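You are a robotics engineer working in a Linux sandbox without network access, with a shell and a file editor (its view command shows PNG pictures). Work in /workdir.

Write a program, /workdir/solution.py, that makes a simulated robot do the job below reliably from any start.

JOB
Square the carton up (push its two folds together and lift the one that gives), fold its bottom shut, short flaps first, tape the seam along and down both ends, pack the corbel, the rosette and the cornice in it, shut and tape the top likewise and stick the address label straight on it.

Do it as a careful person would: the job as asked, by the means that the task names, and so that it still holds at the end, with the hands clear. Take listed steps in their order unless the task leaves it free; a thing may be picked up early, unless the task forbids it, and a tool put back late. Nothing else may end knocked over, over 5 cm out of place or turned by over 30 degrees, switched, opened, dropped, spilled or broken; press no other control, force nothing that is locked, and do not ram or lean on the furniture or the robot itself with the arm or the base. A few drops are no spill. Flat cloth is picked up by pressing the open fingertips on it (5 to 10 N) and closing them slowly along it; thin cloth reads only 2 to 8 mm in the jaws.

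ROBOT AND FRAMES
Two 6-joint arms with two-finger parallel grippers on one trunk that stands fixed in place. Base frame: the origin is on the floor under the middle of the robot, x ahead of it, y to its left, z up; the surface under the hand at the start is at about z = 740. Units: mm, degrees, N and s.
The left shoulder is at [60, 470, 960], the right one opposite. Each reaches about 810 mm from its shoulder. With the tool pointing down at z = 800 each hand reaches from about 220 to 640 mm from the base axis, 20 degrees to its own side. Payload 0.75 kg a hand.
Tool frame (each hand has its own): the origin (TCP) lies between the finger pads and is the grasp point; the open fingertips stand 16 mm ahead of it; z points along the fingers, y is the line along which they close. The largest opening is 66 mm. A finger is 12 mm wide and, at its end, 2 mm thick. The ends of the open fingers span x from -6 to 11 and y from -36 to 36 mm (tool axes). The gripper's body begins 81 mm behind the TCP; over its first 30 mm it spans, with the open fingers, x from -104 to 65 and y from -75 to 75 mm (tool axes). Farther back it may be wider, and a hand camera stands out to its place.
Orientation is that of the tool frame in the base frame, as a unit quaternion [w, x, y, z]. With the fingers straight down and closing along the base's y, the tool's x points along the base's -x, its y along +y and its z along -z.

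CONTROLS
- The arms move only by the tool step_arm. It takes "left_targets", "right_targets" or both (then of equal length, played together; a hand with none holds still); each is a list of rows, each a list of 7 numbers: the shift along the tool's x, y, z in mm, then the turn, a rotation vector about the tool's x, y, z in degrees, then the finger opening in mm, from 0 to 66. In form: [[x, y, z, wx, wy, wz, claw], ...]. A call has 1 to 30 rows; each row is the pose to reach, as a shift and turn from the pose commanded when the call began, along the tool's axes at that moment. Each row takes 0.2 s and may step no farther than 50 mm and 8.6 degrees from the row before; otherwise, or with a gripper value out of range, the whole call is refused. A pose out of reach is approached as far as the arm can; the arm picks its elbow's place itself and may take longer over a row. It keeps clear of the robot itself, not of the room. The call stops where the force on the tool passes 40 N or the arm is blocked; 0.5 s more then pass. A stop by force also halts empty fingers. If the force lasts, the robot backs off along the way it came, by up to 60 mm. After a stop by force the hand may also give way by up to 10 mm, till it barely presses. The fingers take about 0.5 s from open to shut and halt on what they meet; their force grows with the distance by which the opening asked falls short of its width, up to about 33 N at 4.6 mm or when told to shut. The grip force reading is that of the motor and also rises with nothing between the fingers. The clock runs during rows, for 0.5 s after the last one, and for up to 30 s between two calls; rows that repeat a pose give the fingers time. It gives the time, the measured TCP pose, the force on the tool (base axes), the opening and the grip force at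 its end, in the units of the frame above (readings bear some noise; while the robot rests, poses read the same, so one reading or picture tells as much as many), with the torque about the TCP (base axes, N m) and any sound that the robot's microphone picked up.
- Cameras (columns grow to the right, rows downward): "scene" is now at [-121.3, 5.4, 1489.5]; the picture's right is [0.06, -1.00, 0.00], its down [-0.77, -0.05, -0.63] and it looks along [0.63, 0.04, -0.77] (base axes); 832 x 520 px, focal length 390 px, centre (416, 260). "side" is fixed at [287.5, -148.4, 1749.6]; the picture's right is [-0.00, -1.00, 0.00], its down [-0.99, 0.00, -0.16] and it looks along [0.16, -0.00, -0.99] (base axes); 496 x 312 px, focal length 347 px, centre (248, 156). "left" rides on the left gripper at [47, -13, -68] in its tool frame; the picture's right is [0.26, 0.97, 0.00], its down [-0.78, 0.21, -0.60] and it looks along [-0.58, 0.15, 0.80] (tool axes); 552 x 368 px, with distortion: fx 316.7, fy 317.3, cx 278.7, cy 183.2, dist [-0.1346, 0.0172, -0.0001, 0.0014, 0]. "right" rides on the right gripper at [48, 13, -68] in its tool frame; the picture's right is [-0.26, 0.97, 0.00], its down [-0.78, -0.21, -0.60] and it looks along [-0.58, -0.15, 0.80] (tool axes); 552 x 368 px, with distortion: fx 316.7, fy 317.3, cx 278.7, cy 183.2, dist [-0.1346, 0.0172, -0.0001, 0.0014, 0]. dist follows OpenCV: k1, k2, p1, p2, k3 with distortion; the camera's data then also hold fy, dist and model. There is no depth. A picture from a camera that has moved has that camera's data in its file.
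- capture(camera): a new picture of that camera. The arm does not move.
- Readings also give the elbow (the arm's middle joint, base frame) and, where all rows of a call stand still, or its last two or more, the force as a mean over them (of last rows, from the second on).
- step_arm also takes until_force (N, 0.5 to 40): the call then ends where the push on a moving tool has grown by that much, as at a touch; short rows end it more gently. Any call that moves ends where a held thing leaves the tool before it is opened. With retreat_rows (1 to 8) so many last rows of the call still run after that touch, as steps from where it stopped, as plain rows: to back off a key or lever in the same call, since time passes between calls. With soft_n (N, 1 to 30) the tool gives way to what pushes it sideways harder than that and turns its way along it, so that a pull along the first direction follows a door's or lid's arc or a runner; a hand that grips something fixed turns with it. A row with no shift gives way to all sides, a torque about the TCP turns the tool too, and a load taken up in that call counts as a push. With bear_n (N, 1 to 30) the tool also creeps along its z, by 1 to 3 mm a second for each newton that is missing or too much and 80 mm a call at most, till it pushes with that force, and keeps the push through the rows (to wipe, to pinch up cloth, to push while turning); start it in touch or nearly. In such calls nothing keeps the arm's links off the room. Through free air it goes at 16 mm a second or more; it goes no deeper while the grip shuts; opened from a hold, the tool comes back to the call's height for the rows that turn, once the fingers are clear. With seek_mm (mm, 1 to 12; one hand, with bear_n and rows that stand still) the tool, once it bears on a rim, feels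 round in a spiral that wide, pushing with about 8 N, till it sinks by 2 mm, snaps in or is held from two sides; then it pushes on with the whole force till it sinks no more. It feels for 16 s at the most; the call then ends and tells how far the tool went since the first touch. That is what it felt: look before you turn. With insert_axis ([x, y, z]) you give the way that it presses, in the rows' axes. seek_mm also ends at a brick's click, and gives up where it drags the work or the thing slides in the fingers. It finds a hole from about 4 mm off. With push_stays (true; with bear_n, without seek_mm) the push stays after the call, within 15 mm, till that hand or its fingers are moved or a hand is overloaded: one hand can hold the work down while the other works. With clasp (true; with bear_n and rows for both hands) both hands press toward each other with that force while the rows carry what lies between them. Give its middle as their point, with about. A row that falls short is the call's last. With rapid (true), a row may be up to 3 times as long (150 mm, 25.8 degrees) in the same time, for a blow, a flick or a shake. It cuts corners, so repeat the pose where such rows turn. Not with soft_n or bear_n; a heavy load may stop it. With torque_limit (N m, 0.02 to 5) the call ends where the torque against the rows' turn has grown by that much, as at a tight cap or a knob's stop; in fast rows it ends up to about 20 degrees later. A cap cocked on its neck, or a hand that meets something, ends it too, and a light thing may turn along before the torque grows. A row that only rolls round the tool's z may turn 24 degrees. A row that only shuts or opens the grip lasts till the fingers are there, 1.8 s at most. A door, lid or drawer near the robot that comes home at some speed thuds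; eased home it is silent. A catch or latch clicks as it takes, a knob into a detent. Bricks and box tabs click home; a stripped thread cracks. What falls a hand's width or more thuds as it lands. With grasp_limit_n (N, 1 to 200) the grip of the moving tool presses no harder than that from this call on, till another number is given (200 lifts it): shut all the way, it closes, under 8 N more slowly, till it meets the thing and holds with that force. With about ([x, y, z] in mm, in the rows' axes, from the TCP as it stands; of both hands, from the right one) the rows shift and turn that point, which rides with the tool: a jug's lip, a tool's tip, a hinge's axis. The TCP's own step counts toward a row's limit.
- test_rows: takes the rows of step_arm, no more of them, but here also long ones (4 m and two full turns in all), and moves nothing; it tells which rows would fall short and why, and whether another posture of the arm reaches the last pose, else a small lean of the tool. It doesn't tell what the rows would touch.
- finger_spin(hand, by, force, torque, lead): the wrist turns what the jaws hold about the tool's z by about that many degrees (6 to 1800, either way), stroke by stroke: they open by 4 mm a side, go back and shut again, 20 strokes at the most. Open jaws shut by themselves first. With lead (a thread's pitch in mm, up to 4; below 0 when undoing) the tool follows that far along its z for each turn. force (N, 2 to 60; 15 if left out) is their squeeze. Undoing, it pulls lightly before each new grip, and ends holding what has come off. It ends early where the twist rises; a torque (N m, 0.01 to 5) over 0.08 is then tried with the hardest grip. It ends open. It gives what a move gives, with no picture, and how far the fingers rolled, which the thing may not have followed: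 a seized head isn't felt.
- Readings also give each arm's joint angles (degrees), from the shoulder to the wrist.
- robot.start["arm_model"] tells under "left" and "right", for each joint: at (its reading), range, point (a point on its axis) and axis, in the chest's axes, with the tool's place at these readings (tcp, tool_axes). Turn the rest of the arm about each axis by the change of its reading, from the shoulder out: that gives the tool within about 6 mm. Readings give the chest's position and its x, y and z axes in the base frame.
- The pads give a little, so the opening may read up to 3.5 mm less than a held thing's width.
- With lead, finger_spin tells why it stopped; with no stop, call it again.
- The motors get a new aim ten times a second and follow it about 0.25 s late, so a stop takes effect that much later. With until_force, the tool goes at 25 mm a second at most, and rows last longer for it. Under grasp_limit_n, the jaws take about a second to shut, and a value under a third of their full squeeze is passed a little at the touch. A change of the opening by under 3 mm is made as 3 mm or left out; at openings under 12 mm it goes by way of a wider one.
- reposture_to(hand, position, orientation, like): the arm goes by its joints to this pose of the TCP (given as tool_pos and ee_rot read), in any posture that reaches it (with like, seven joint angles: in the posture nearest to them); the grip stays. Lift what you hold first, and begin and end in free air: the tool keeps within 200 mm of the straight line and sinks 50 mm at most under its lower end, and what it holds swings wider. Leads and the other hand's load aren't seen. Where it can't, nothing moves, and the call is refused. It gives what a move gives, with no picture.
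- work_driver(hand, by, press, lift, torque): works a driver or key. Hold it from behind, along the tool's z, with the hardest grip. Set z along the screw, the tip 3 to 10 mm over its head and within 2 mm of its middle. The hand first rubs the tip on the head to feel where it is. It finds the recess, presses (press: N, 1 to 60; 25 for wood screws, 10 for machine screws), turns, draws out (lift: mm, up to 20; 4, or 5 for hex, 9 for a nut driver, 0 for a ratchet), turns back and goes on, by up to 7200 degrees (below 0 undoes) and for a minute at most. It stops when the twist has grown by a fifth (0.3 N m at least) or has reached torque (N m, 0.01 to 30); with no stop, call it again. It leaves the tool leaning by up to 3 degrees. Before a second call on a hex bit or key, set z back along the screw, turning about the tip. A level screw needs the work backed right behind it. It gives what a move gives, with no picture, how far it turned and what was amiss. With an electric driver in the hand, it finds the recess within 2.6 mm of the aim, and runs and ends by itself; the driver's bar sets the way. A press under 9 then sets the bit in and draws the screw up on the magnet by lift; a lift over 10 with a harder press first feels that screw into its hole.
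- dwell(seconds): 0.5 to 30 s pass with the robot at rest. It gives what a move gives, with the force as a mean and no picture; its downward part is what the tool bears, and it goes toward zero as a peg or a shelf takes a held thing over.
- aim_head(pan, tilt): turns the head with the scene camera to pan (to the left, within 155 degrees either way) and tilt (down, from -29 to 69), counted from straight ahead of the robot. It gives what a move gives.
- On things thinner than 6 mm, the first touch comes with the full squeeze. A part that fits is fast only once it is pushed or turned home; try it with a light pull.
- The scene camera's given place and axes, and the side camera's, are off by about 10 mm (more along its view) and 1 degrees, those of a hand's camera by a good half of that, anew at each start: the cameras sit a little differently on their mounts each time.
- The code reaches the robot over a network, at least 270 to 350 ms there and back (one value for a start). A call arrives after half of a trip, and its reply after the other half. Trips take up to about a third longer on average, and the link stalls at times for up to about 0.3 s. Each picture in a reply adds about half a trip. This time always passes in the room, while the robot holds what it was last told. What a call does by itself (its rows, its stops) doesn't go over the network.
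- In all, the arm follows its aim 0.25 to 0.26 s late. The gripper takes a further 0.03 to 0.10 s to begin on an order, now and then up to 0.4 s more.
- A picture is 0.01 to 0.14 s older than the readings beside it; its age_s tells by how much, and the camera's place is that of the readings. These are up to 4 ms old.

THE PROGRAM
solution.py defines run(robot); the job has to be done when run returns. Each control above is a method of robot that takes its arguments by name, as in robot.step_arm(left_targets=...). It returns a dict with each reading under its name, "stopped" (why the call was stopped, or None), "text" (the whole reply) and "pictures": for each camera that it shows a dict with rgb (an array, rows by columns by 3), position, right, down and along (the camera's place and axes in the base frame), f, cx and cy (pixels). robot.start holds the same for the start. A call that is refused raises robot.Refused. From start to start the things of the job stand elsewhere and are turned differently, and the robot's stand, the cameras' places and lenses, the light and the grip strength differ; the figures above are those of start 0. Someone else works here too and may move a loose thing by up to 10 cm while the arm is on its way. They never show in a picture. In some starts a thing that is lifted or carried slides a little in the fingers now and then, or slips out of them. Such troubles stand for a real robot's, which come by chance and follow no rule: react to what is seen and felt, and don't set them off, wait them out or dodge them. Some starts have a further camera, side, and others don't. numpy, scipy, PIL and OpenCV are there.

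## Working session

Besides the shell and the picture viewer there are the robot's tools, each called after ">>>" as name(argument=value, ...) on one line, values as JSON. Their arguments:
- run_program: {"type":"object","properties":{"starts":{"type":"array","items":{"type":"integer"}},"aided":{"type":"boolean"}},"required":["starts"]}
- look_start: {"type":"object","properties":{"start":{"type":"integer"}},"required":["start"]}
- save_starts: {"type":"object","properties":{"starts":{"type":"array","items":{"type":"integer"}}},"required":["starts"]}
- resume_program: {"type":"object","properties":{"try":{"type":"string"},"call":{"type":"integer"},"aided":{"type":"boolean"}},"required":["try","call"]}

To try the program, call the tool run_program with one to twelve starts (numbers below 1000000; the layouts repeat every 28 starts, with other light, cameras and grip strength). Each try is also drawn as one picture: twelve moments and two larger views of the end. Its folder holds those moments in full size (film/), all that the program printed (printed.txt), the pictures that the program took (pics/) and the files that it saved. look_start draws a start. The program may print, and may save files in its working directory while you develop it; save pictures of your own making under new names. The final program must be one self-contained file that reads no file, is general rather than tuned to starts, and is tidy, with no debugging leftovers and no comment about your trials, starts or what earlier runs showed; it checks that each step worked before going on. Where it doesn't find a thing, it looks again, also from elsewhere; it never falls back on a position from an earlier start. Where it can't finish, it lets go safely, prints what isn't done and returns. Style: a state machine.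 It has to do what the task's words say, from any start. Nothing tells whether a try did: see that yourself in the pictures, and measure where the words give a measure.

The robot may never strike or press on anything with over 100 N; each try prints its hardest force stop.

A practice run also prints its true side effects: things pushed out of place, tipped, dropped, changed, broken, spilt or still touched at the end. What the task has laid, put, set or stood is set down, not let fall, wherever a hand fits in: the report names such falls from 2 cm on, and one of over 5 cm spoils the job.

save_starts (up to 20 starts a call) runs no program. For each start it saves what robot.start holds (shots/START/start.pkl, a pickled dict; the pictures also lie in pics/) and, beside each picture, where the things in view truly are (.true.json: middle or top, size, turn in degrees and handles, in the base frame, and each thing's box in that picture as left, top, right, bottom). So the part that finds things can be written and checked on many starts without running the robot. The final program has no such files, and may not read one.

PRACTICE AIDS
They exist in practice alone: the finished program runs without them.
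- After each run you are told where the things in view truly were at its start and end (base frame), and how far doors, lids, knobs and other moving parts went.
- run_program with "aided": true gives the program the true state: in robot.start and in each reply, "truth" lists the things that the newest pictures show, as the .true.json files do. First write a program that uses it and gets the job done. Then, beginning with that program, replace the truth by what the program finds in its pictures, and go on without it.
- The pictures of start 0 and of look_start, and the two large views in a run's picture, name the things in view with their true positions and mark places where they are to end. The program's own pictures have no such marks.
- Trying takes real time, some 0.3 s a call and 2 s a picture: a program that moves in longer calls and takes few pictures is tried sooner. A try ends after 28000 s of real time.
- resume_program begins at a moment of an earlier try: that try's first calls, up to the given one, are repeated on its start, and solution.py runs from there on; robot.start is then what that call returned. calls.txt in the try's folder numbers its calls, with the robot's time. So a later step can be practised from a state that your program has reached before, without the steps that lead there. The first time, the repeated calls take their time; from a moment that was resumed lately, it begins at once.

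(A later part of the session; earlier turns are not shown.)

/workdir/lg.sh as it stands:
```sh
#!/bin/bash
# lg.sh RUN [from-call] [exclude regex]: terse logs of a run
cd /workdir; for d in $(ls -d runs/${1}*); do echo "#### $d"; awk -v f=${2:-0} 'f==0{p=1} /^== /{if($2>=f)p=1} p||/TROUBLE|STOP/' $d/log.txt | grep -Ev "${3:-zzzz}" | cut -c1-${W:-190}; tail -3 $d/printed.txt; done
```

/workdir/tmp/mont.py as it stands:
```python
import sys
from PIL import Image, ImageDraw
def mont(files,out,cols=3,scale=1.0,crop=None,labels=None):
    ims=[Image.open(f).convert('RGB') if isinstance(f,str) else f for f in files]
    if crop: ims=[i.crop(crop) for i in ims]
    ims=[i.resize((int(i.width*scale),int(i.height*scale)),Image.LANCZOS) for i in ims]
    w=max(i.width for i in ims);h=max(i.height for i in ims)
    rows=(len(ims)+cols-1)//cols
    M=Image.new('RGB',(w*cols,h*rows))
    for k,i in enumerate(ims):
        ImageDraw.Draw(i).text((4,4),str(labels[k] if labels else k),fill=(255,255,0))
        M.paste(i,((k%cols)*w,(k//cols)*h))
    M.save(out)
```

>>> run_program(starts=[0,1,3,4,7,22], aided=true)

```text
start 0: the program ran to its end; ended at 649 s after 322 calls; force stops 0; side effects: carton taper is still touched; cast corbel is still touched; cast rosette is still touched; cast cornice is still touched; picture: runs/080_start0/film.png
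truly, at the start (base frame, mm): carton middle [440.0, -190.0, 742.0], turned -90.0 degrees; corbel middle [402.0, -53.0, 765.0], turned 178.0 degrees; carton inside top [398.0, -190.0, 818.0], turned -90.0 degrees; rosette middle [329.0, 88.0, 751.0], turned 141.0 degrees; cornice middle [544.0, 94.0, 757.0], turned 46.0 degrees; address label middle [635.0, -415.0, 815.0], turned -90.0 degrees; carton back bottom flap middle [354.0, -340.0, 751.0], turned to 0.0 degrees (shut 90.0, open 0.0); carton back wall middle [440.0, -340.0, 751.0], turned to 178.0 degrees (shut 90.0, open 0.0); carton back top flap middle [526.0, -340.0, 751.0], turned to 0.0 degrees (shut 90.0, open 0.0); carton front bottom flap middle [354.0, -190.0, 742.0], turned to 0.0 degrees (shut 90.0, open 0.0); carton left bottom flap middle [358.0, -160.0, 748.0], turned to 0.0 degrees (shut 90.0, open 0.0); carton left wall middle [440.0, -160.0, 748.0], turned to 2.0 degrees (shut 90.0, open 0.0); red tape gun middle [448.0, -571.0, 769.0], turned 2.0 degrees; carton front top flap middle [526.0, -190.0, 742.0], turned to 0.0 degrees (shut 90.0, open 0.0); carton left top flap middle [522.0, -160.0, 748.0], turned to 0.0 degrees (shut 90.0, open 0.0); label feeder middle [661.0, -415.0, 777.0], turned -90.0 degrees
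truly, at the end (base frame, mm): carton middle [426.0, -75.0, 864.0], turned 142.0 degrees; corbel middle [2.0, -127.0, 858.0], turned 90.0 degrees; carton inside top [378.0, -135.0, 906.0], turned 142.0 degrees; rosette middle [56.0, 3.0, 844.0], turned 0.0 degrees; cornice middle [3.0, 116.0, 850.0], turned -88.0 degrees; address label middle [635.0, -415.0, 815.0], turned -90.0 degrees; red tape gun middle [295.0, -82.0, 1144.0], turned 21.0 degrees; cheek block middle [360.0, 310.0, 760.0], turned -90.0 degrees; red pillar middle [455.0, 310.0, 784.0], turned -90.0 degrees; carton right bottom flap middle [320.0, -92.0, 907.0], turned to 92.1 degrees (shut 90.0, open 0.0); mould slipper middle [405.0, 510.0, 800.0], turned -90.0 degrees; carton back bottom flap middle [349.0, -162.0, 912.0], turned to 90.2 degrees (shut 90.0, open 0.0); green pillar middle [455.0, 250.0, 789.0], turned -90.0 degrees; carton front bottom flap middle [402.0, -105.0, 912.0], turned to 90.4 degrees (shut 90.0, open 0.0); cheek block middle [360.0, 248.0, 760.0], turned -90.0 degrees; carton right wall middle [292.0, -67.0, 864.0], turned to 87.4 degrees (shut 90.0, open 0.0)
truly, parts that move: carton back bottom flap turns from 90 (shut) to 0 (open) degrees: 0 at the start, -2.5 to 90.4 on the way, 90.2 at the end; carton back wall turns from 90 (shut) to 0 (open) degrees: 178 at the start, 87.9 to 178 on the way, 92.6 at the end; carton back top flap turns from 90 (shut) to 0 (open) degrees: 0 at the start, -1.7 to 4.3 on the way, 2.5 at the end; carton front bottom flap turns from 90 (shut) to 0 (open) degrees: 0 at the start, -4.5 to 90.4 on the way, 90.4 at the end; carton left bottom flap turns from 90 (shut) to 0 (open) degrees: 0 at the start, 0 to 162.7 on the way, 90.8 at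 the end; carton left wall turns from 90 (shut) to 0 (open) degrees: 2 at the start, 2 to 92.1 on the way, 87.4 at the end; carton front top flap turns from 90 (shut) to 0 (open) degrees: 0 at the start, -2.5 to 1.5 on the way, -0.4 at the end; carton left top flap turns from 90 (shut) to 0 (open) degrees: 0 at the start, 0 to 0 on the way, 0 at the end

start 1: the program ran to its end; ended at 178 s after 86 calls; force stops 0; side effects: cast corbel is still touched; cast rosette is still touched; picture: runs/080_start1/film.png
truly, at the start (base frame, mm): carton middle [490.0, -140.0, 742.0], turned -90.0 degrees; corbel middle [469.0, 24.0, 765.0], turned 97.0 degrees; carton inside top [448.0, -140.0, 818.0], turned -90.0 degrees; rosette middle [401.0, 153.0, 751.0], turned 155.0 degrees; cornice middle [613.0, 31.0, 757.0], turned -149.0 degrees; address label middle [685.0, -365.0, 815.0], turned -90.0 degrees; carton back bottom flap middle [404.0, -290.0, 751.0], turned to 0.0 degrees (shut 90.0, open 0.0); carton front bottom flap middle [404.0, -140.0, 742.0], turned to 0.0 degrees (shut 90.0, open 0.0); carton left bottom flap middle [408.0, -110.0, 748.0], turned to 0.0 degrees (shut 90.0, open 0.0); brass wing nut middle [420.0, 228.0, 750.0], turned -90.0 degrees; carton back wall middle [490.0, -290.0, 751.0], turned to 178.0 degrees (shut 90.0, open 0.0); carton left wall middle [490.0, -110.0, 748.0], turned to 2.0 degrees (shut 90.0, open 0.0); cheek block middle [410.0, 298.0, 760.0], turned -90.0 degrees; brass wing nut middle [490.0, 228.0, 750.0], turned -90.0 degrees; green pillar middle [505.0, 300.0, 789.0], turned -90.0 degrees; carton back top flap middle [576.0, -290.0, 751.0], turned to 0.0 degrees (shut 90.0, open 0.0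)
truly, at the end (base frame, mm): carton middle [488.0, -160.0, 742.0], turned -94.0 degrees; corbel middle [-1.0, -131.0, 858.0], turned 91.0 degrees; carton inside top [446.0, -157.0, 818.0], turned -94.0 degrees; rosette middle [54.0, -1.0, 844.0], turned 1.0 degrees; cornice middle [612.0, -5.0, 757.0], turned -139.0 degrees; address label middle [685.0, -365.0, 815.0], turned -90.0 degrees; cheek block middle [410.0, 360.0, 760.0], turned -90.0 degrees; cheek block middle [410.0, 298.0, 760.0], turned -90.0 degrees; red pillar middle [505.0, 360.0, 784.0], turned -90.0 degrees; green pillar middle [505.0, 300.0, 789.0], turned -90.0 degrees; red tape gun middle [498.0, -521.0, 769.0], turned 2.0 degrees; carton right bottom flap middle [393.0, -333.0, 744.0], turned to -0.0 degrees (shut 90.0, open 0.0); brass wing nut middle [420.0, 228.0, 750.0], turned -90.0 degrees; carton back bottom flap middle [391.0, -303.0, 751.0], turned to 0.0 degrees (shut 90.0, open 0.0); mould slipper middle [455.0, 560.0, 800.0], turned -90.0 degrees; carton right wall middle [475.0, -340.0, 744.0], turned to 2.0 degrees (shut 90.0, open 0.0)
truly, parts that move: carton back bottom flap turns from 90 (shut) to 0 (open) degrees: 0 at the start, 0 to 0 on the way, 0 at the end; carton front bottom flap turns from 90 (shut) to 0 (open) degrees: 0 at the start, 0 to 0 on the way, 0 at the end; carton left bottom flap turns from 90 (shut) to 0 (open) degrees: 0 at the start, 0 to 0 on the way, 0 at the end; carton back wall turns from 90 (shut) to 0 (open) degrees: 178 at the start, 178 to 178 on the way, 178 at the end; carton left wall turns from 90 (shut) to 0 (open) degrees: 2 at the start, 2 to 2 on the way, 2 at the end; carton back top flap turns from 90 (shut) to 0 (open) degrees: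 0 at the start, 0 to 0 on the way, 0 at the end; carton left top flap turns from 90 (shut) to 0 (open) degrees: 0 at the start, 0 to 0.1 on the way, 0.1 at the end; carton front top flap turns from 90 (shut) to 0 (open) degrees: 0 at the start, 0 to 0 on the way, 0 at the end

start 3: the program ran to its end; ended at 248 s after 123 calls; force stops 1, the hardest at 40 N; side effects: sample carton right is still touched; cast corbel is still touched; cast rosette is still touched; cast cornice is still touched; picture: runs/080_start3/film.png
truly, at the start (base frame, mm): carton middle [412.0, -198.0, 742.0], turned -89.0 degrees; corbel middle [264.0, -5.0, 765.0], turned -118.0 degrees; carton inside top [370.0, -199.0, 818.0], turned -89.0 degrees; rosette middle [456.0, -22.0, 751.0], turned -55.0 degrees; cornice middle [368.0, 100.0, 757.0], turned -101.0 degrees; address label middle [589.0, -370.0, 815.0], turned -94.0 degrees; carton back bottom flap middle [329.0, -350.0, 751.0], turned to 0.0 degrees (shut 90.0, open 0.0); carton back wall middle [415.0, -348.0, 751.0], turned to 178.0 degrees (shut 90.0, open 0.0); carton left bottom flap middle [329.0, -170.0, 748.0], turned to 0.0 degrees (shut 90.0, open 0.0); carton left wall middle [411.0, -168.0, 748.0], turned to 2.0 degrees (shut 90.0, open 0.0); brass wing nut middle [320.0, 228.0, 750.0], turned -90.0 degrees; brass wing nut middle [390.0, 228.0, 750.0], turned -90.0 degrees; carton back top flap middle [502.0, -346.0, 751.0], turned to 0.0 degrees (shut 90.0, open 0.0); push knob middle [475.0, 230.0, 763.0], turned -90.0 degrees; carton front bottom flap middle [326.0, -200.0, 742.0], turned to 0.0 degrees (shut 90.0, open 0.0); red tape gun middle [406.0, -546.0, 769.0], turned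 2.0 degrees
truly, at the end (base frame, mm): carton middle [401.0, -47.0, 742.0], turned -87.0 degrees; corbel middle [-2.0, -128.0, 858.0], turned -88.0 degrees; carton inside top [359.0, -50.0, 818.0], turned -87.0 degrees; rosette middle [55.0, 2.0, 844.0], turned 2.0 degrees; cornice middle [-3.0, 122.0, 850.0], turned -89.0 degrees; address label middle [589.0, -370.0, 815.0], turned -94.0 degrees; carton left wall middle [399.0, -17.0, 748.0], turned to 2.0 degrees (shut 90.0, open 0.0); carton right wall middle [410.0, -227.0, 744.0], turned to 2.0 degrees (shut 90.0, open 0.0); carton back wall middle [408.0, -197.0, 751.0], turned to 178.0 degrees (shut 90.0, open 0.0); carton left top flap middle [482.0, -13.0, 748.0], turned to 0.0 degrees (shut 90.0, open 0.0); carton left bottom flap middle [317.0, -21.0, 748.0], turned to 0.0 degrees (shut 90.0, open 0.0); carton right bottom flap middle [327.0, -231.0, 744.0], turned to 0.1 degrees (shut 90.0, open 0.0); carton right top flap middle [492.0, -223.0, 744.0], turned to 0.0 degrees (shut 90.0, open 0.0); carton back bottom flap middle [322.0, -201.0, 751.0], turned to 0.0 degrees (shut 90.0, open 0.0); carton front top flap middle [487.0, -43.0, 742.0], turned to 0.0 degrees (shut 90.0, open 0.0); carton front bottom flap middle [315.0, -52.0, 742.0], turned to 0.1 degrees (shut 90.0, open 0.0)
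truly, parts that move: carton back bottom flap turns from 90 (shut) to 0 (open) degrees: 0 at the start, 0 to 0 on the way, 0 at the end; carton back wall turns from 90 (shut) to 0 (open) degrees: 178 at the start, 178 to 178 on the way, 178 at the end; carton left bottom flap turns from 90 (shut) to 0 (open) degrees: 0 at the start, 0 to 0 on the way, 0 at the end; carton left wall turns from 90 (shut) to 0 (open) degrees: 2 at the start, 2 to 2 on the way, 2 at the end; carton back top flap turns from 90 (shut) to 0 (open) degrees: 0 at the start, 0 to 0 on the way, 0 at the end; carton front bottom flap turns from 90 (shut) to 0 (open) degrees: 0 at the start, 0 to 0.1 on the way, 0.1 at the end; carton left top flap turns from 90 (shut) to 0 (open) degrees: 0 at the start, 0 to 0 on the way, 0 at the end; carton front top flap turns from 90 (shut) to 0 (open) degrees: 0 at the start, 0 to 0 on the way, 0 at the end

start 4: the program ran to its end; ended at 590 s after 304 calls; force stops 1, the hardest at 40 N; side effects: sample carton front bottom is still touched; carton taper is still touched; cast corbel is still touched; cast rosette is still touched; cast cornice is still touched; picture: runs/080_start4/film.png
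truly, at the start (base frame, mm): carton middle [312.0, -167.0, 742.0], turned -96.0 degrees; corbel middle [574.0, -78.0, 765.0], turned 24.0 degrees; carton inside top [270.0, -162.0, 818.0], turned -96.0 degrees; rosette middle [258.0, 95.0, 751.0], turned -159.0 degrees; cornice middle [452.0, 85.0, 757.0], turned -101.0 degrees; address label middle [614.0, -449.0, 815.0], turned -93.0 degrees; carton back wall middle [295.0, -316.0, 751.0], turned to 178.0 degrees (shut 90.0, open 0.0); carton back top flap middle [381.0, -326.0, 751.0], turned to 0.0 degrees (shut 90.0, open 0.0); carton left wall middle [315.0, -137.0, 748.0], turned to 2.0 degrees (shut 90.0, open 0.0); carton back bottom flap middle [209.0, -307.0, 751.0], turned to 0.0 degrees (shut 90.0, open 0.0); brass wing nut middle [320.0, 178.0, 750.0], turned -90.0 degrees; brass wing nut middle [390.0, 178.0, 750.0], turned -90.0 degrees; carton left top flap middle [397.0, -146.0, 748.0], turned to 0.0 degrees (shut 90.0, open 0.0); push knob middle [475.0, 180.0, 763.0], turned -90.0 degrees; carton left bottom flap middle [233.0, -128.0, 748.0], turned to 0.0 degrees (shut 90.0, open 0.0); green pillar middle [405.0, 250.0, 789.0], turned -90.0 degrees
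truly, at the end (base frame, mm): carton middle [422.0, -78.0, 864.0], turned 142.0 degrees; corbel middle [-5.0, -133.0, 858.0], turned 90.0 degrees; carton inside top [375.0, -139.0, 906.0], turned 142.0 degrees; rosette middle [54.0, -2.0, 844.0], turned -91.0 degrees; cornice middle [-4.0, 114.0, 850.0], turned -91.0 degrees; address label middle [614.0, -449.0, 815.0], turned -93.0 degrees; carton right bottom flap middle [317.0, -96.0, 905.0], turned to 94.2 degrees (shut 90.0, open 0.0); carton front bottom flap middle [399.0, -108.0, 912.0], turned to 90.3 degrees (shut 90.0, open 0.0); red tape gun middle [250.0, -49.0, 1077.0], turned -28.0 degrees; carton right wall middle [288.0, -71.0, 864.0], turned to 87.4 degrees (shut 90.0, open 0.0); carton back bottom flap middle [346.0, -165.0, 912.0], turned to 90.3 degrees (shut 90.0, open 0.0); carton left bottom flap middle [427.0, -178.0, 907.0], turned to 91.2 degrees (shut 90.0, open 0.0); carton back wall middle [322.0, -195.0, 864.0], turned to 92.6 degrees (shut 90.0, open 0.0); carton front top flap middle [423.0, -78.0, 777.0], turned to -1.6 degrees (shut 90.0, open 0.0); carton right top flap middle [288.0, -71.0, 781.0], turned to 0.0 degrees (shut 90.0, open 0.0); carton left wall middle [456.0, -203.0, 864.0], turned to 87.4 degrees (shut 90.0, open 0.0)
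truly, parts that move: carton back wall turns from 90 (shut) to 0 (open) degrees: 178 at the start, 88.1 to 178 on the way, 92.6 at the end; carton back top flap turns from 90 (shut) to 0 (open) degrees: 0 at the start, -1.8 to 5.5 on the way, 3 at the end; carton left wall turns from 90 (shut) to 0 (open) degrees: 2 at the start, 2 to 91.9 on the way, 87.4 at the end; carton back bottom flap turns from 90 (shut) to 0 (open) degrees: 0 at the start, -2.3 to 90.4 on the way, 90.3 at the end; carton left top flap turns from 90 (shut) to 0 (open) degrees: 0 at the start, 0 to 0 on the way, 0 at the end; carton left bottom flap turns from 90 (shut) to 0 (open) degrees: 0 at the start, 0 to 162.6 on the way, 91.2 at the end; carton front top flap turns from 90 (shut) to 0 (open) degrees: 0 at the start, -4.5 to 1 on the way, -1.6 at the end; carton front bottom flap turns from 90 (shut) to 0 (open) degrees: 0 at the start, -3.7 to 90.4 on the way, 90.3 at the end

start 7: the program ran to its end; ended at 264 s after 130 calls; force stops 0; side effects: sample carton back is still touched; cast corbel is still touched; cast rosette is still touched; cast cornice is still touched; picture: runs/080_start7/film.png
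truly, at the start (base frame, mm): carton middle [400.0, -112.0, 742.0], turned -89.0 degrees; corbel middle [320.0, 49.0, 765.0], turned 177.0 degrees; carton inside top [358.0, -113.0, 818.0], turned -89.0 degrees; rosette middle [410.0, 153.0, 751.0], turned -79.0 degrees; cornice middle [527.0, 83.0, 757.0], turned -180.0 degrees; address label middle [566.0, -309.0, 815.0], turned -89.0 degrees; carton left bottom flap middle [317.0, -83.0, 748.0], turned to 0.0 degrees (shut 90.0, open 0.0); carton left wall middle [399.0, -82.0, 748.0], turned to 2.0 degrees (shut 90.0, open 0.0); brass wing nut middle [320.0, 228.0, 750.0], turned -90.0 degrees; brass wing nut middle [390.0, 228.0, 750.0], turned -90.0 degrees; push knob middle [475.0, 230.0, 763.0], turned -90.0 degrees; carton back bottom flap middle [316.0, -264.0, 751.0], turned to 0.0 degrees (shut 90.0, open 0.0); carton front bottom flap middle [313.0, -114.0, 742.0], turned to 0.0 degrees (shut 90.0, open 0.0); carton back wall middle [403.0, -262.0, 751.0], turned to 178.0 degrees (shut 90.0, open 0.0); carton left top flap middle [482.0, -80.0, 748.0], turned to 0.0 degrees (shut 90.0, open 0.0); green pillar middle [405.0, 300.0, 789.0], turned -90.0 degrees
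truly, at the end (base frame, mm): carton middle [388.0, 26.0, 742.0], turned -88.0 degrees; corbel middle [2.0, -128.0, 858.0], turned 93.0 degrees; carton inside top [346.0, 24.0, 818.0], turned -88.0 degrees; rosette middle [57.0, 1.0, 844.0], turned -179.0 degrees; cornice middle [3.0, 120.0, 850.0], turned 91.0 degrees; address label middle [567.0, -309.0, 822.0], turned -89.0 degrees; carton left wall middle [386.0, 99.0, 812.0], turned to 63.2 degrees (shut 90.0, open 0.0); carton right wall middle [394.0, -114.0, 810.0], turned to 63.2 degrees (shut 90.0, open 0.0); carton left top flap middle [468.0, 102.0, 812.0], turned to 0.0 degrees (shut 90.0, open 0.0); carton left bottom flap middle [303.0, 96.0, 812.0], turned to 0.0 degrees (shut 90.0, open 0.0); carton back wall middle [391.0, -41.0, 879.0], turned to 116.8 degrees (shut 90.0, open 0.0); carton right bottom flap middle [311.0, -117.0, 810.0], turned to 0.0 degrees (shut 90.0, open 0.0); carton right top flap middle [476.0, -111.0, 810.0], turned to -0.0 degrees (shut 90.0, open 0.0); carton back bottom flap middle [305.0, -45.0, 879.0], turned to 0.0 degrees (shut 90.0, open 0.0); carton back top flap middle [477.0, -38.0, 879.0], turned to 0.0 degrees (shut 90.0, open 0.0); brass wing nut middle [390.0, 228.0, 750.0], turned -90.0 degrees
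truly, parts that move: carton left bottom flap turns from 90 (shut) to 0 (open) degrees: 0 at the start, 0 to 0 on the way, 0 at the end; carton left wall turns from 90 (shut) to 0 (open) degrees: 2 at the start, 2 to 99.9 on the way, 63.2 at the end; carton back bottom flap turns from 90 (shut) to 0 (open) degrees: 0 at the start, 0 to 0 on the way, 0 at the end; carton front bottom flap turns from 90 (shut) to 0 (open) degrees: 0 at the start, 0 to 0.3 on the way, 0.3 at the end; carton back wall turns from 90 (shut) to 0 (open) degrees: 178 at the start, 80.1 to 178 on the way, 116.8 at the end; carton left top flap turns from 90 (shut) to 0 (open) degrees: 0 at the start, 0 to 0 on the way, 0 at the end; carton back top flap turns from 90 (shut) to 0 (open) degrees: 0 at the start, 0 to 0 on the way, 0 at the end; carton front top flap turns from 90 (shut) to 0 (open) degrees: 0 at the start, 0 to 0.1 on the way, 0.1 at the end

start 22: the program ran to its end; ended at 329 s after 155 calls; force stops 0; side effects: sample carton back is still touched; cast corbel is still touched; cast rosette is still touched; cast cornice is still touched; picture: runs/080_start22/film.png
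truly, at the start (base frame, mm): carton middle [445.0, -141.0, 742.0], turned -90.0 degrees; corbel middle [458.0, 19.0, 765.0], turned -23.0 degrees; carton inside top [403.0, -141.0, 818.0], turned -90.0 degrees; rosette middle [444.0, 149.0, 751.0], turned -45.0 degrees; cornice middle [637.0, 111.0, 757.0], turned 123.0 degrees; address label middle [712.0, -310.0, 815.0], turned -97.0 degrees; carton back bottom flap middle [359.0, -291.0, 751.0], turned to 0.0 degrees (shut 90.0, open 0.0); carton left bottom flap middle [362.0, -111.0, 748.0], turned to 0.0 degrees (shut 90.0, open 0.0); carton front bottom flap middle [358.0, -141.0, 742.0], turned to 0.0 degrees (shut 90.0, open 0.0); carton back wall middle [445.0, -291.0, 751.0], turned to 178.0 degrees (shut 90.0, open 0.0); brass wing nut middle [470.0, 228.0, 750.0], turned -90.0 degrees; carton left wall middle [445.0, -111.0, 748.0], turned to 2.0 degrees (shut 90.0, open 0.0); carton back top flap middle [532.0, -290.0, 751.0], turned to 0.0 degrees (shut 90.0, open 0.0); cheek block middle [460.0, 298.0, 760.0], turned -90.0 degrees; brass wing nut middle [540.0, 228.0, 750.0], turned -90.0 degrees; carton left top flap middle [527.0, -110.0, 748.0], turned to 0.0 degrees (shut 90.0, open 0.0)
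truly, at the end (base frame, mm): carton middle [444.0, -51.0, 743.0], turned -89.0 degrees; corbel middle [-4.0, -124.0, 858.0], turned -89.0 degrees; carton inside top [403.0, -52.0, 820.0], turned -89.0 degrees; rosette middle [50.0, 5.0, 844.0], turned -179.0 degrees; cornice middle [-9.0, 126.0, 850.0], turned 89.0 degrees; address label middle [712.0, -310.0, 815.0], turned -97.0 degrees; carton back bottom flap middle [361.0, -73.0, 896.0], turned to 0.8 degrees (shut 90.0, open 0.0); carton back wall middle [447.0, -71.0, 895.0], turned to 97.9 degrees (shut 90.0, open 0.0); carton left bottom flap middle [369.0, 22.0, 818.0], turned to 36.2 degrees (shut 90.0, open 0.0); carton right bottom flap middle [364.0, -169.0, 820.0], turned to -0.0 degrees (shut 90.0, open 0.0); carton right wall middle [447.0, -168.0, 819.0], turned to 82.1 degrees (shut 90.0, open 0.0); carton back top flap middle [533.0, -70.0, 893.0], turned to 0.0 degrees (shut 90.0, open 0.0); carton left wall middle [444.0, 46.0, 819.0], turned to 82.1 degrees (shut 90.0, open 0.0); carton front bottom flap middle [358.0, -52.0, 742.0], turned to -2.8 degrees (shut 90.0, open 0.0); carton right top flap middle [529.0, -167.0, 817.0], turned to -0.0 degrees (shut 90.0, open 0.0); carton left top flap middle [527.0, 47.0, 818.0], turned to 0.0 degrees (shut 90.0, open 0.0)
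truly, parts that move: carton back bottom flap turns from 90 (shut) to 0 (open) degrees: 0 at the start, -6.7 to 0.8 on the way, 0.8 at the end; carton left bottom flap turns from 90 (shut) to 0 (open) degrees: 0 at the start, 0 to 68.4 on the way, 36.2 at the end; carton front bottom flap turns from 90 (shut) to 0 (open) degrees: 0 at the start, -2.8 to 0.5 on the way, -2.8 at the end; carton back wall turns from 90 (shut) to 0 (open) degrees: 178 at the start, 82.6 to 178 on the way, 97.9 at the end; carton left wall turns from 90 (shut) to 0 (open) degrees: 2 at the start, 2 to 97.4 on the way, 82.1 at the end; carton back top flap turns from 90 (shut) to 0 (open) degrees: 0 at the start, 0 to 0 on the way, 0 at the end; carton left top flap turns from 90 (shut) to 0 (open) degrees: 0 at the start, 0 to 0 on the way, 0 at the end; carton front top flap turns from 90 (shut) to 0 (open) degrees: 0 at the start, 0 to 0.3 on the way, 0.3 at the end
```

```bash
cd /workdir; cat > st.sh <<'E'
#!/bin/bash
# st.sh N: last state and trouble of the newest N runs
cd /workdir; for d in $(ls -d runs/* | tail -${1:-6}); do echo "$d $(grep '^==' $d/log.txt | tail -1) stops:$(grep -c STOP $d/log.txt)"; grep -E "TROUBLE|^  *failed" $d/log.txt | cut -c1-${W:-200}; done
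E
chmod +x st.sh; ./st.sh 6
```

```text
runs/080_start0 == 255 t512 tape_bottom stops:1
TROUBLE Trouble('there is no free way for the right hand') tape_bottom:1787 tape:1769 put_gun_back:1775 transit:1151
runs/080_start1 == 84 t170 clear_table stops:0
TROUBLE Trouble('the cornice is out of reach') clear_table:1378 draw_near:1348
runs/080_start22 == 147 t314 stand_up stops:0
TROUBLE Trouble('the right hand cannot reach [483. -30. 964.]') stand_up:1507 go:778 move_logged:2159 move:716 check:635
runs/080_start3 == 103 t211 square_up stops:1
TROUBLE Trouble('a move was stopped (stopped in row 4 (left hand): the force on the tool passed its limit at 40 N (the readings are from after the stop))') square_up:1428 move_logged:2159 move:728
runs/080_start4 == 236 t460 tape_bottom stops:3
TROUBLE Trouble('the roller does not come over the edge') tape_bottom:1787 tape:1753 over_edge:1731
runs/080_start7 == 100 t210 square_up stops:0
TROUBLE Trouble('the carton has not opened') square_up:1454
```

```bash
cd /workdir && for d in runs/080*; do echo $d $(grep -o "cpu.*" $d/log.txt) $(ls $d/pics/*.png | wc -l) pics $(for f in $(ls $d/mark_* | sed -n '1p;$p'); do date -r $f +%T; done) $(date -r $d/log.txt +%T); done; for d in runs/075* runs/079*; do echo $d $(grep -o "cpu.*" $d/log.txt) $(ls $d/pics/*.png | wc -l) pics $(for f in $(ls $d/eye_* | sed -n '1p;$p'); do date -r $f +%T; done) $(date -r $d/log.txt +%T); done; grep "^==" runs/080_start0/log.txt | tr '\n' ' '; for f in runs/080_start0/mark_*; do echo -n "$(date -r $f +%T) "; done; nproc; df -h /workdir | tail -1; du -sh runs
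```

```text
runs/080_start0 cpu 44 43 pics 19:45:06 19:56:10 20:00:03
runs/080_start1 cpu 15 18 pics 19:45:04 19:47:49 19:47:57
runs/080_start22 cpu 20 26 pics 19:45:17 19:51:18 19:51:37
runs/080_start3 cpu 15 21 pics 19:45:08 19:48:45 19:49:34
runs/080_start4 cpu 29 37 pics 19:45:03 19:54:58 19:58:43
runs/080_start7 cpu 17 24 pics 19:45:12 19:48:37 19:49:54
runs/075_start17 cpu 7 45 pics 19:12:54 19:18:11 19:18:13
runs/079_start17 cpu 2 28 pics 19:39:18 19:40:09 19:41:51
== 13 t35 clear_table == 33 t73 clear_table == 56 t116 clear_table == 70 t147 clear_table == 85 t181 clear_table == 105 t213 clear_table == 106 t214 lay_out == 119 t250 lay_out == 124 t264 square_up == 155 t320 wedge == 168 t352 stand_up == 188 t389 crease_first == 208 t434 crease_second == 224 t460 fold_bottom == 255 t512 tape_bottom 19:45:06 19:45:52 19:46:41 19:47:24 19:48:11 19:48:54 19:48:56 19:49:48 19:50:11 19:51:32 19:52:16 19:53:17 19:54:20 19:54:52 19:56:10 2
/dev/vda        252G  3.4G   78G   5% /
1.7G	runs
```

```bash
cd /workdir && W=170 ./lg.sh 080_start1/ 56 2>/dev/null | tail -12; grep -v "^  take\|opening" runs/080_start3/log.txt | tail -14 | cut -c1-200;  tail -12 runs/080_start7/log.txt | cut -c1-200; tail -9 runs/080_start22/log.txt | cut -c1-200
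```

```text
#### runs/080_start1/ov_0018_left.jpg
#### runs/080_start1/ov_0034_left.jpg
#### runs/080_start1/ov_0039_left.jpg
#### runs/080_start1/ov_0041_left.jpg
#### runs/080_start1/ov_0055_left.jpg
#### runs/080_start1/ov_0060_left.jpg
#### runs/080_start1/ov_0068_left.jpg
#### runs/080_start1/ov_0073_right.jpg
#### runs/080_start1/ov_0083_right.jpg
#### runs/080_start1/pics
#### runs/080_start1/printed.txt
#### runs/080_start1/solution.py
   bear  a turn about the tool's z of: [170.0, -170.0] | right joints allow a turn about the tool's z of: [180.0, -170.0] | chest position: [-0.2, -0.0, 960.0] | chest axes: [[1.0, 0.0, 0.0002], [0.0,
   bear  a turn about the tool's z of: [170.0, -170.0] | right joints allow a turn about the tool's z of: [170.0, -170.0] | chest position: [-0.2, -0.1, 960.0] | chest axes: [[1.0, 0.0, 0.0002], [0.0,
== 97 t196 lay_out
  102 s carton ok q0.90 n148 at(405 -133 740) h2 tw(4 -9 1 0 0 2) err(-8 140 0) 1?
  102 s gun ok q0.73 n59 at(538 -597 769) h0 tw(0 0 0 0 0 0) err(-9 -6 0) -2
  102 s label ok q0.96 n52 at(581 -377 815) h-95 tw(0 0 0 0 0 0) err(-8 -7 0) -1
== 103 t211 square_up
  108 l carton ok q0.70 n32 at(405 -134 740) h2 tw(-1 -2 1 0 0 0) err(0 -4 0) -1
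  112 r carton ok q0.62 n144 at(407 -132 740) h2 tw(14 8 8 0 -1 -1) err(2 -2 0) -1
  touch 119 left True at-T (-1 4 1) tip (398 64 744) bias (3 1 4 0 1 0) F (-10 11 18)
  touch 122 right True at-T (0 1 0) tip (415 -325 746) bias (-8 -7 -4 -2 -1 4) F (-5 -3 14)
   STOP 123 ['stopped in row 4 (left hand): the force on the tool passed its limit at 40 N (the readings are '] square_up:1428
TROUBLE Trouble('a move was stopped (stopped in row 4 (left hand): the force on the tool passed its limit at 40 N (the readings are from after the stop))') square_up:1428 move_logged:2159 move:728
bias scene [ 4.6 -3.4  5.  -0.4 -0.3 -0.4] left [ 2.8  0.8  4.4 -0.4  0.4  0.5] right [-2.5 -2.6  1.2 -1.8 -1.4  3.3] cpu 15
== 95 t196 lay_out
  99 s carton ok q0.87 n129 at(388 -123 740) h-1 tw(5 -13 0 0 0 -1) err(-2 -1 0) -1
  99 s gun ok q0.69 n56 at(603 -509 769) h16 tw(0 0 0 0 0 0) err(-9 -3 0) -1
  99 s label ok q0.86 n46 at(557 -311 815) h-91 tw(0 1 0 0 0 0) err(-9 -2 0) -2
== 100 t210 square_up
  103 l carton ok q0.67 n38 at(387 -124 740) h-0 tw(-4 -4 2 0 0 0) err(-3 -2 0) -0
  108 r carton ok q0.67 n145 at(386 -123 740) h-1 tw(-11 6 -6 -2 2 0) err(-4 -1 0) -1
  touch 114 left True at-T (-2 2 3) tip (387 72 746) bias (0 1 5 0 0 -4) F (-12 15 19)
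  touch 117 right True at-T (7 7 0) tip (390 -310 746) bias (1 -7 3 3 1 -2) F (0 0 4)
  130 s carton NO q0.41 n84 at(391 -46 817) h-90 tw(-9 4 -3 0 0 2) err(2 -39 6) -2 c(388 26 742) y-88.0 t0 L=63 b[0 0 0? 0] t[0 -0 0? 0] 
TROUBLE Trouble('the carton has not opened') square_up:1454
bias scene [  1.8  -8.5 -16.9  -0.2  -0.5  -0.3] left [-2.2 -0.9  5.2  0.  -0.1 -4. ] right [-2.2 -2.6  2.6  2.1  1.6 -1.4] cpu 17
  touch 117 left True at-T (0 0 3) tip (440 59 747) bias (7 -4 -1 2 -3 -7) F (-9 10 14)
  touch 121 right True at-T (4 0 -2) tip (450 -328 744) bias (10 -12 -1 1 -2 -1) F (-9 -3 10)
  134 s carton ok q0.62 n140 at(446 -58 817) h-89 tw(-1 3 2 0 0 0) err(9 3 -2) -1 c(437 -70 742) y-88.0 t0 L=97 b[0 -0 0? 0] t[0 -0 0? 0] 
== 135 t284 wedge
  146 s carton ok q0.60 n191 at(449 -68 817) h-91 tw(4 -2 1 0 0 -3) err(12 -6 -2) -1 c(437 -52 743) y-90.0 t1 L=82? b[36? -0 -3 -1] t[0? -0 0 0] 
== 147 t314 stand_up
  150 r carton ok q0.52 n86 at(450 -66 817) h-91 tw(2 13 9 2 2 1) err(12 -4 -2) -1 c(437 -52 743) y-90.0 t1 L=82 b[36 -0 -3 -1] t[0 -0 0? 0] 
TROUBLE Trouble('the right hand cannot reach [483. -30. 964.]') stand_up:1507 go:778 move_logged:2159 move:716 check:635
bias scene [ 3.9 -2.5 -0.6 -1.  -0.7  0.1] left [ 6.7 -4.4 -1.4  2.4 -3.5 -7.4] right [ 3.8 -6.6 -2.3  0.9 -1.4 -0.7] cpu 20
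```

```bash
cd /workdir && cat > fm.sh <<'E'
#!/bin/bash
# fm.sh crop scale cols files...: montage of film frames or pictures
cd /workdir/tmp; python3 - "$@" <<'P'
import sys,os
from PIL import Image
import numpy as np
from mont import mont
crop,scale,cols=eval(sys.argv[1]),float(sys.argv[2]),int(sys.argv[3]); ims=[]; fs=sys.argv[4:]
for f in fs:
    im=Image.open('/workdir/'+f).convert('RGB')
    if 'ov_' not in f: im=Image.fromarray((255*(np.array(im)/255.)**0.7).astype(np.uint8))
    im=im.rotate(180) if ('left' in f or 'right' in f) else im.crop(crop)
    ims.append(im)
w=max(i.width for i in ims); ims=[i.resize((w,int(i.height*w/i.width))) for i in ims]
mont(ims,'m1.png',cols,scale,labels=[f.split('start')[1].split('/')[0]+' '+os.path.basename(f)[:-4] for f in fs])
P
E
chmod +x fm.sh; ./fm.sh "(200,110,640,400)" 0.9 4 $(ls runs/080_start3/film/* | tail -2) $(ls runs/080_start7/film/* | tail -2) $(ls runs/080_start22/film/* | tail -1) $(ls runs/080_start1/film/* | tail -1) $(ls runs/080_start4/film/* | tail -1) $(ls runs/080_start0/film/* | tail -1)
```

```text
(no output)
```

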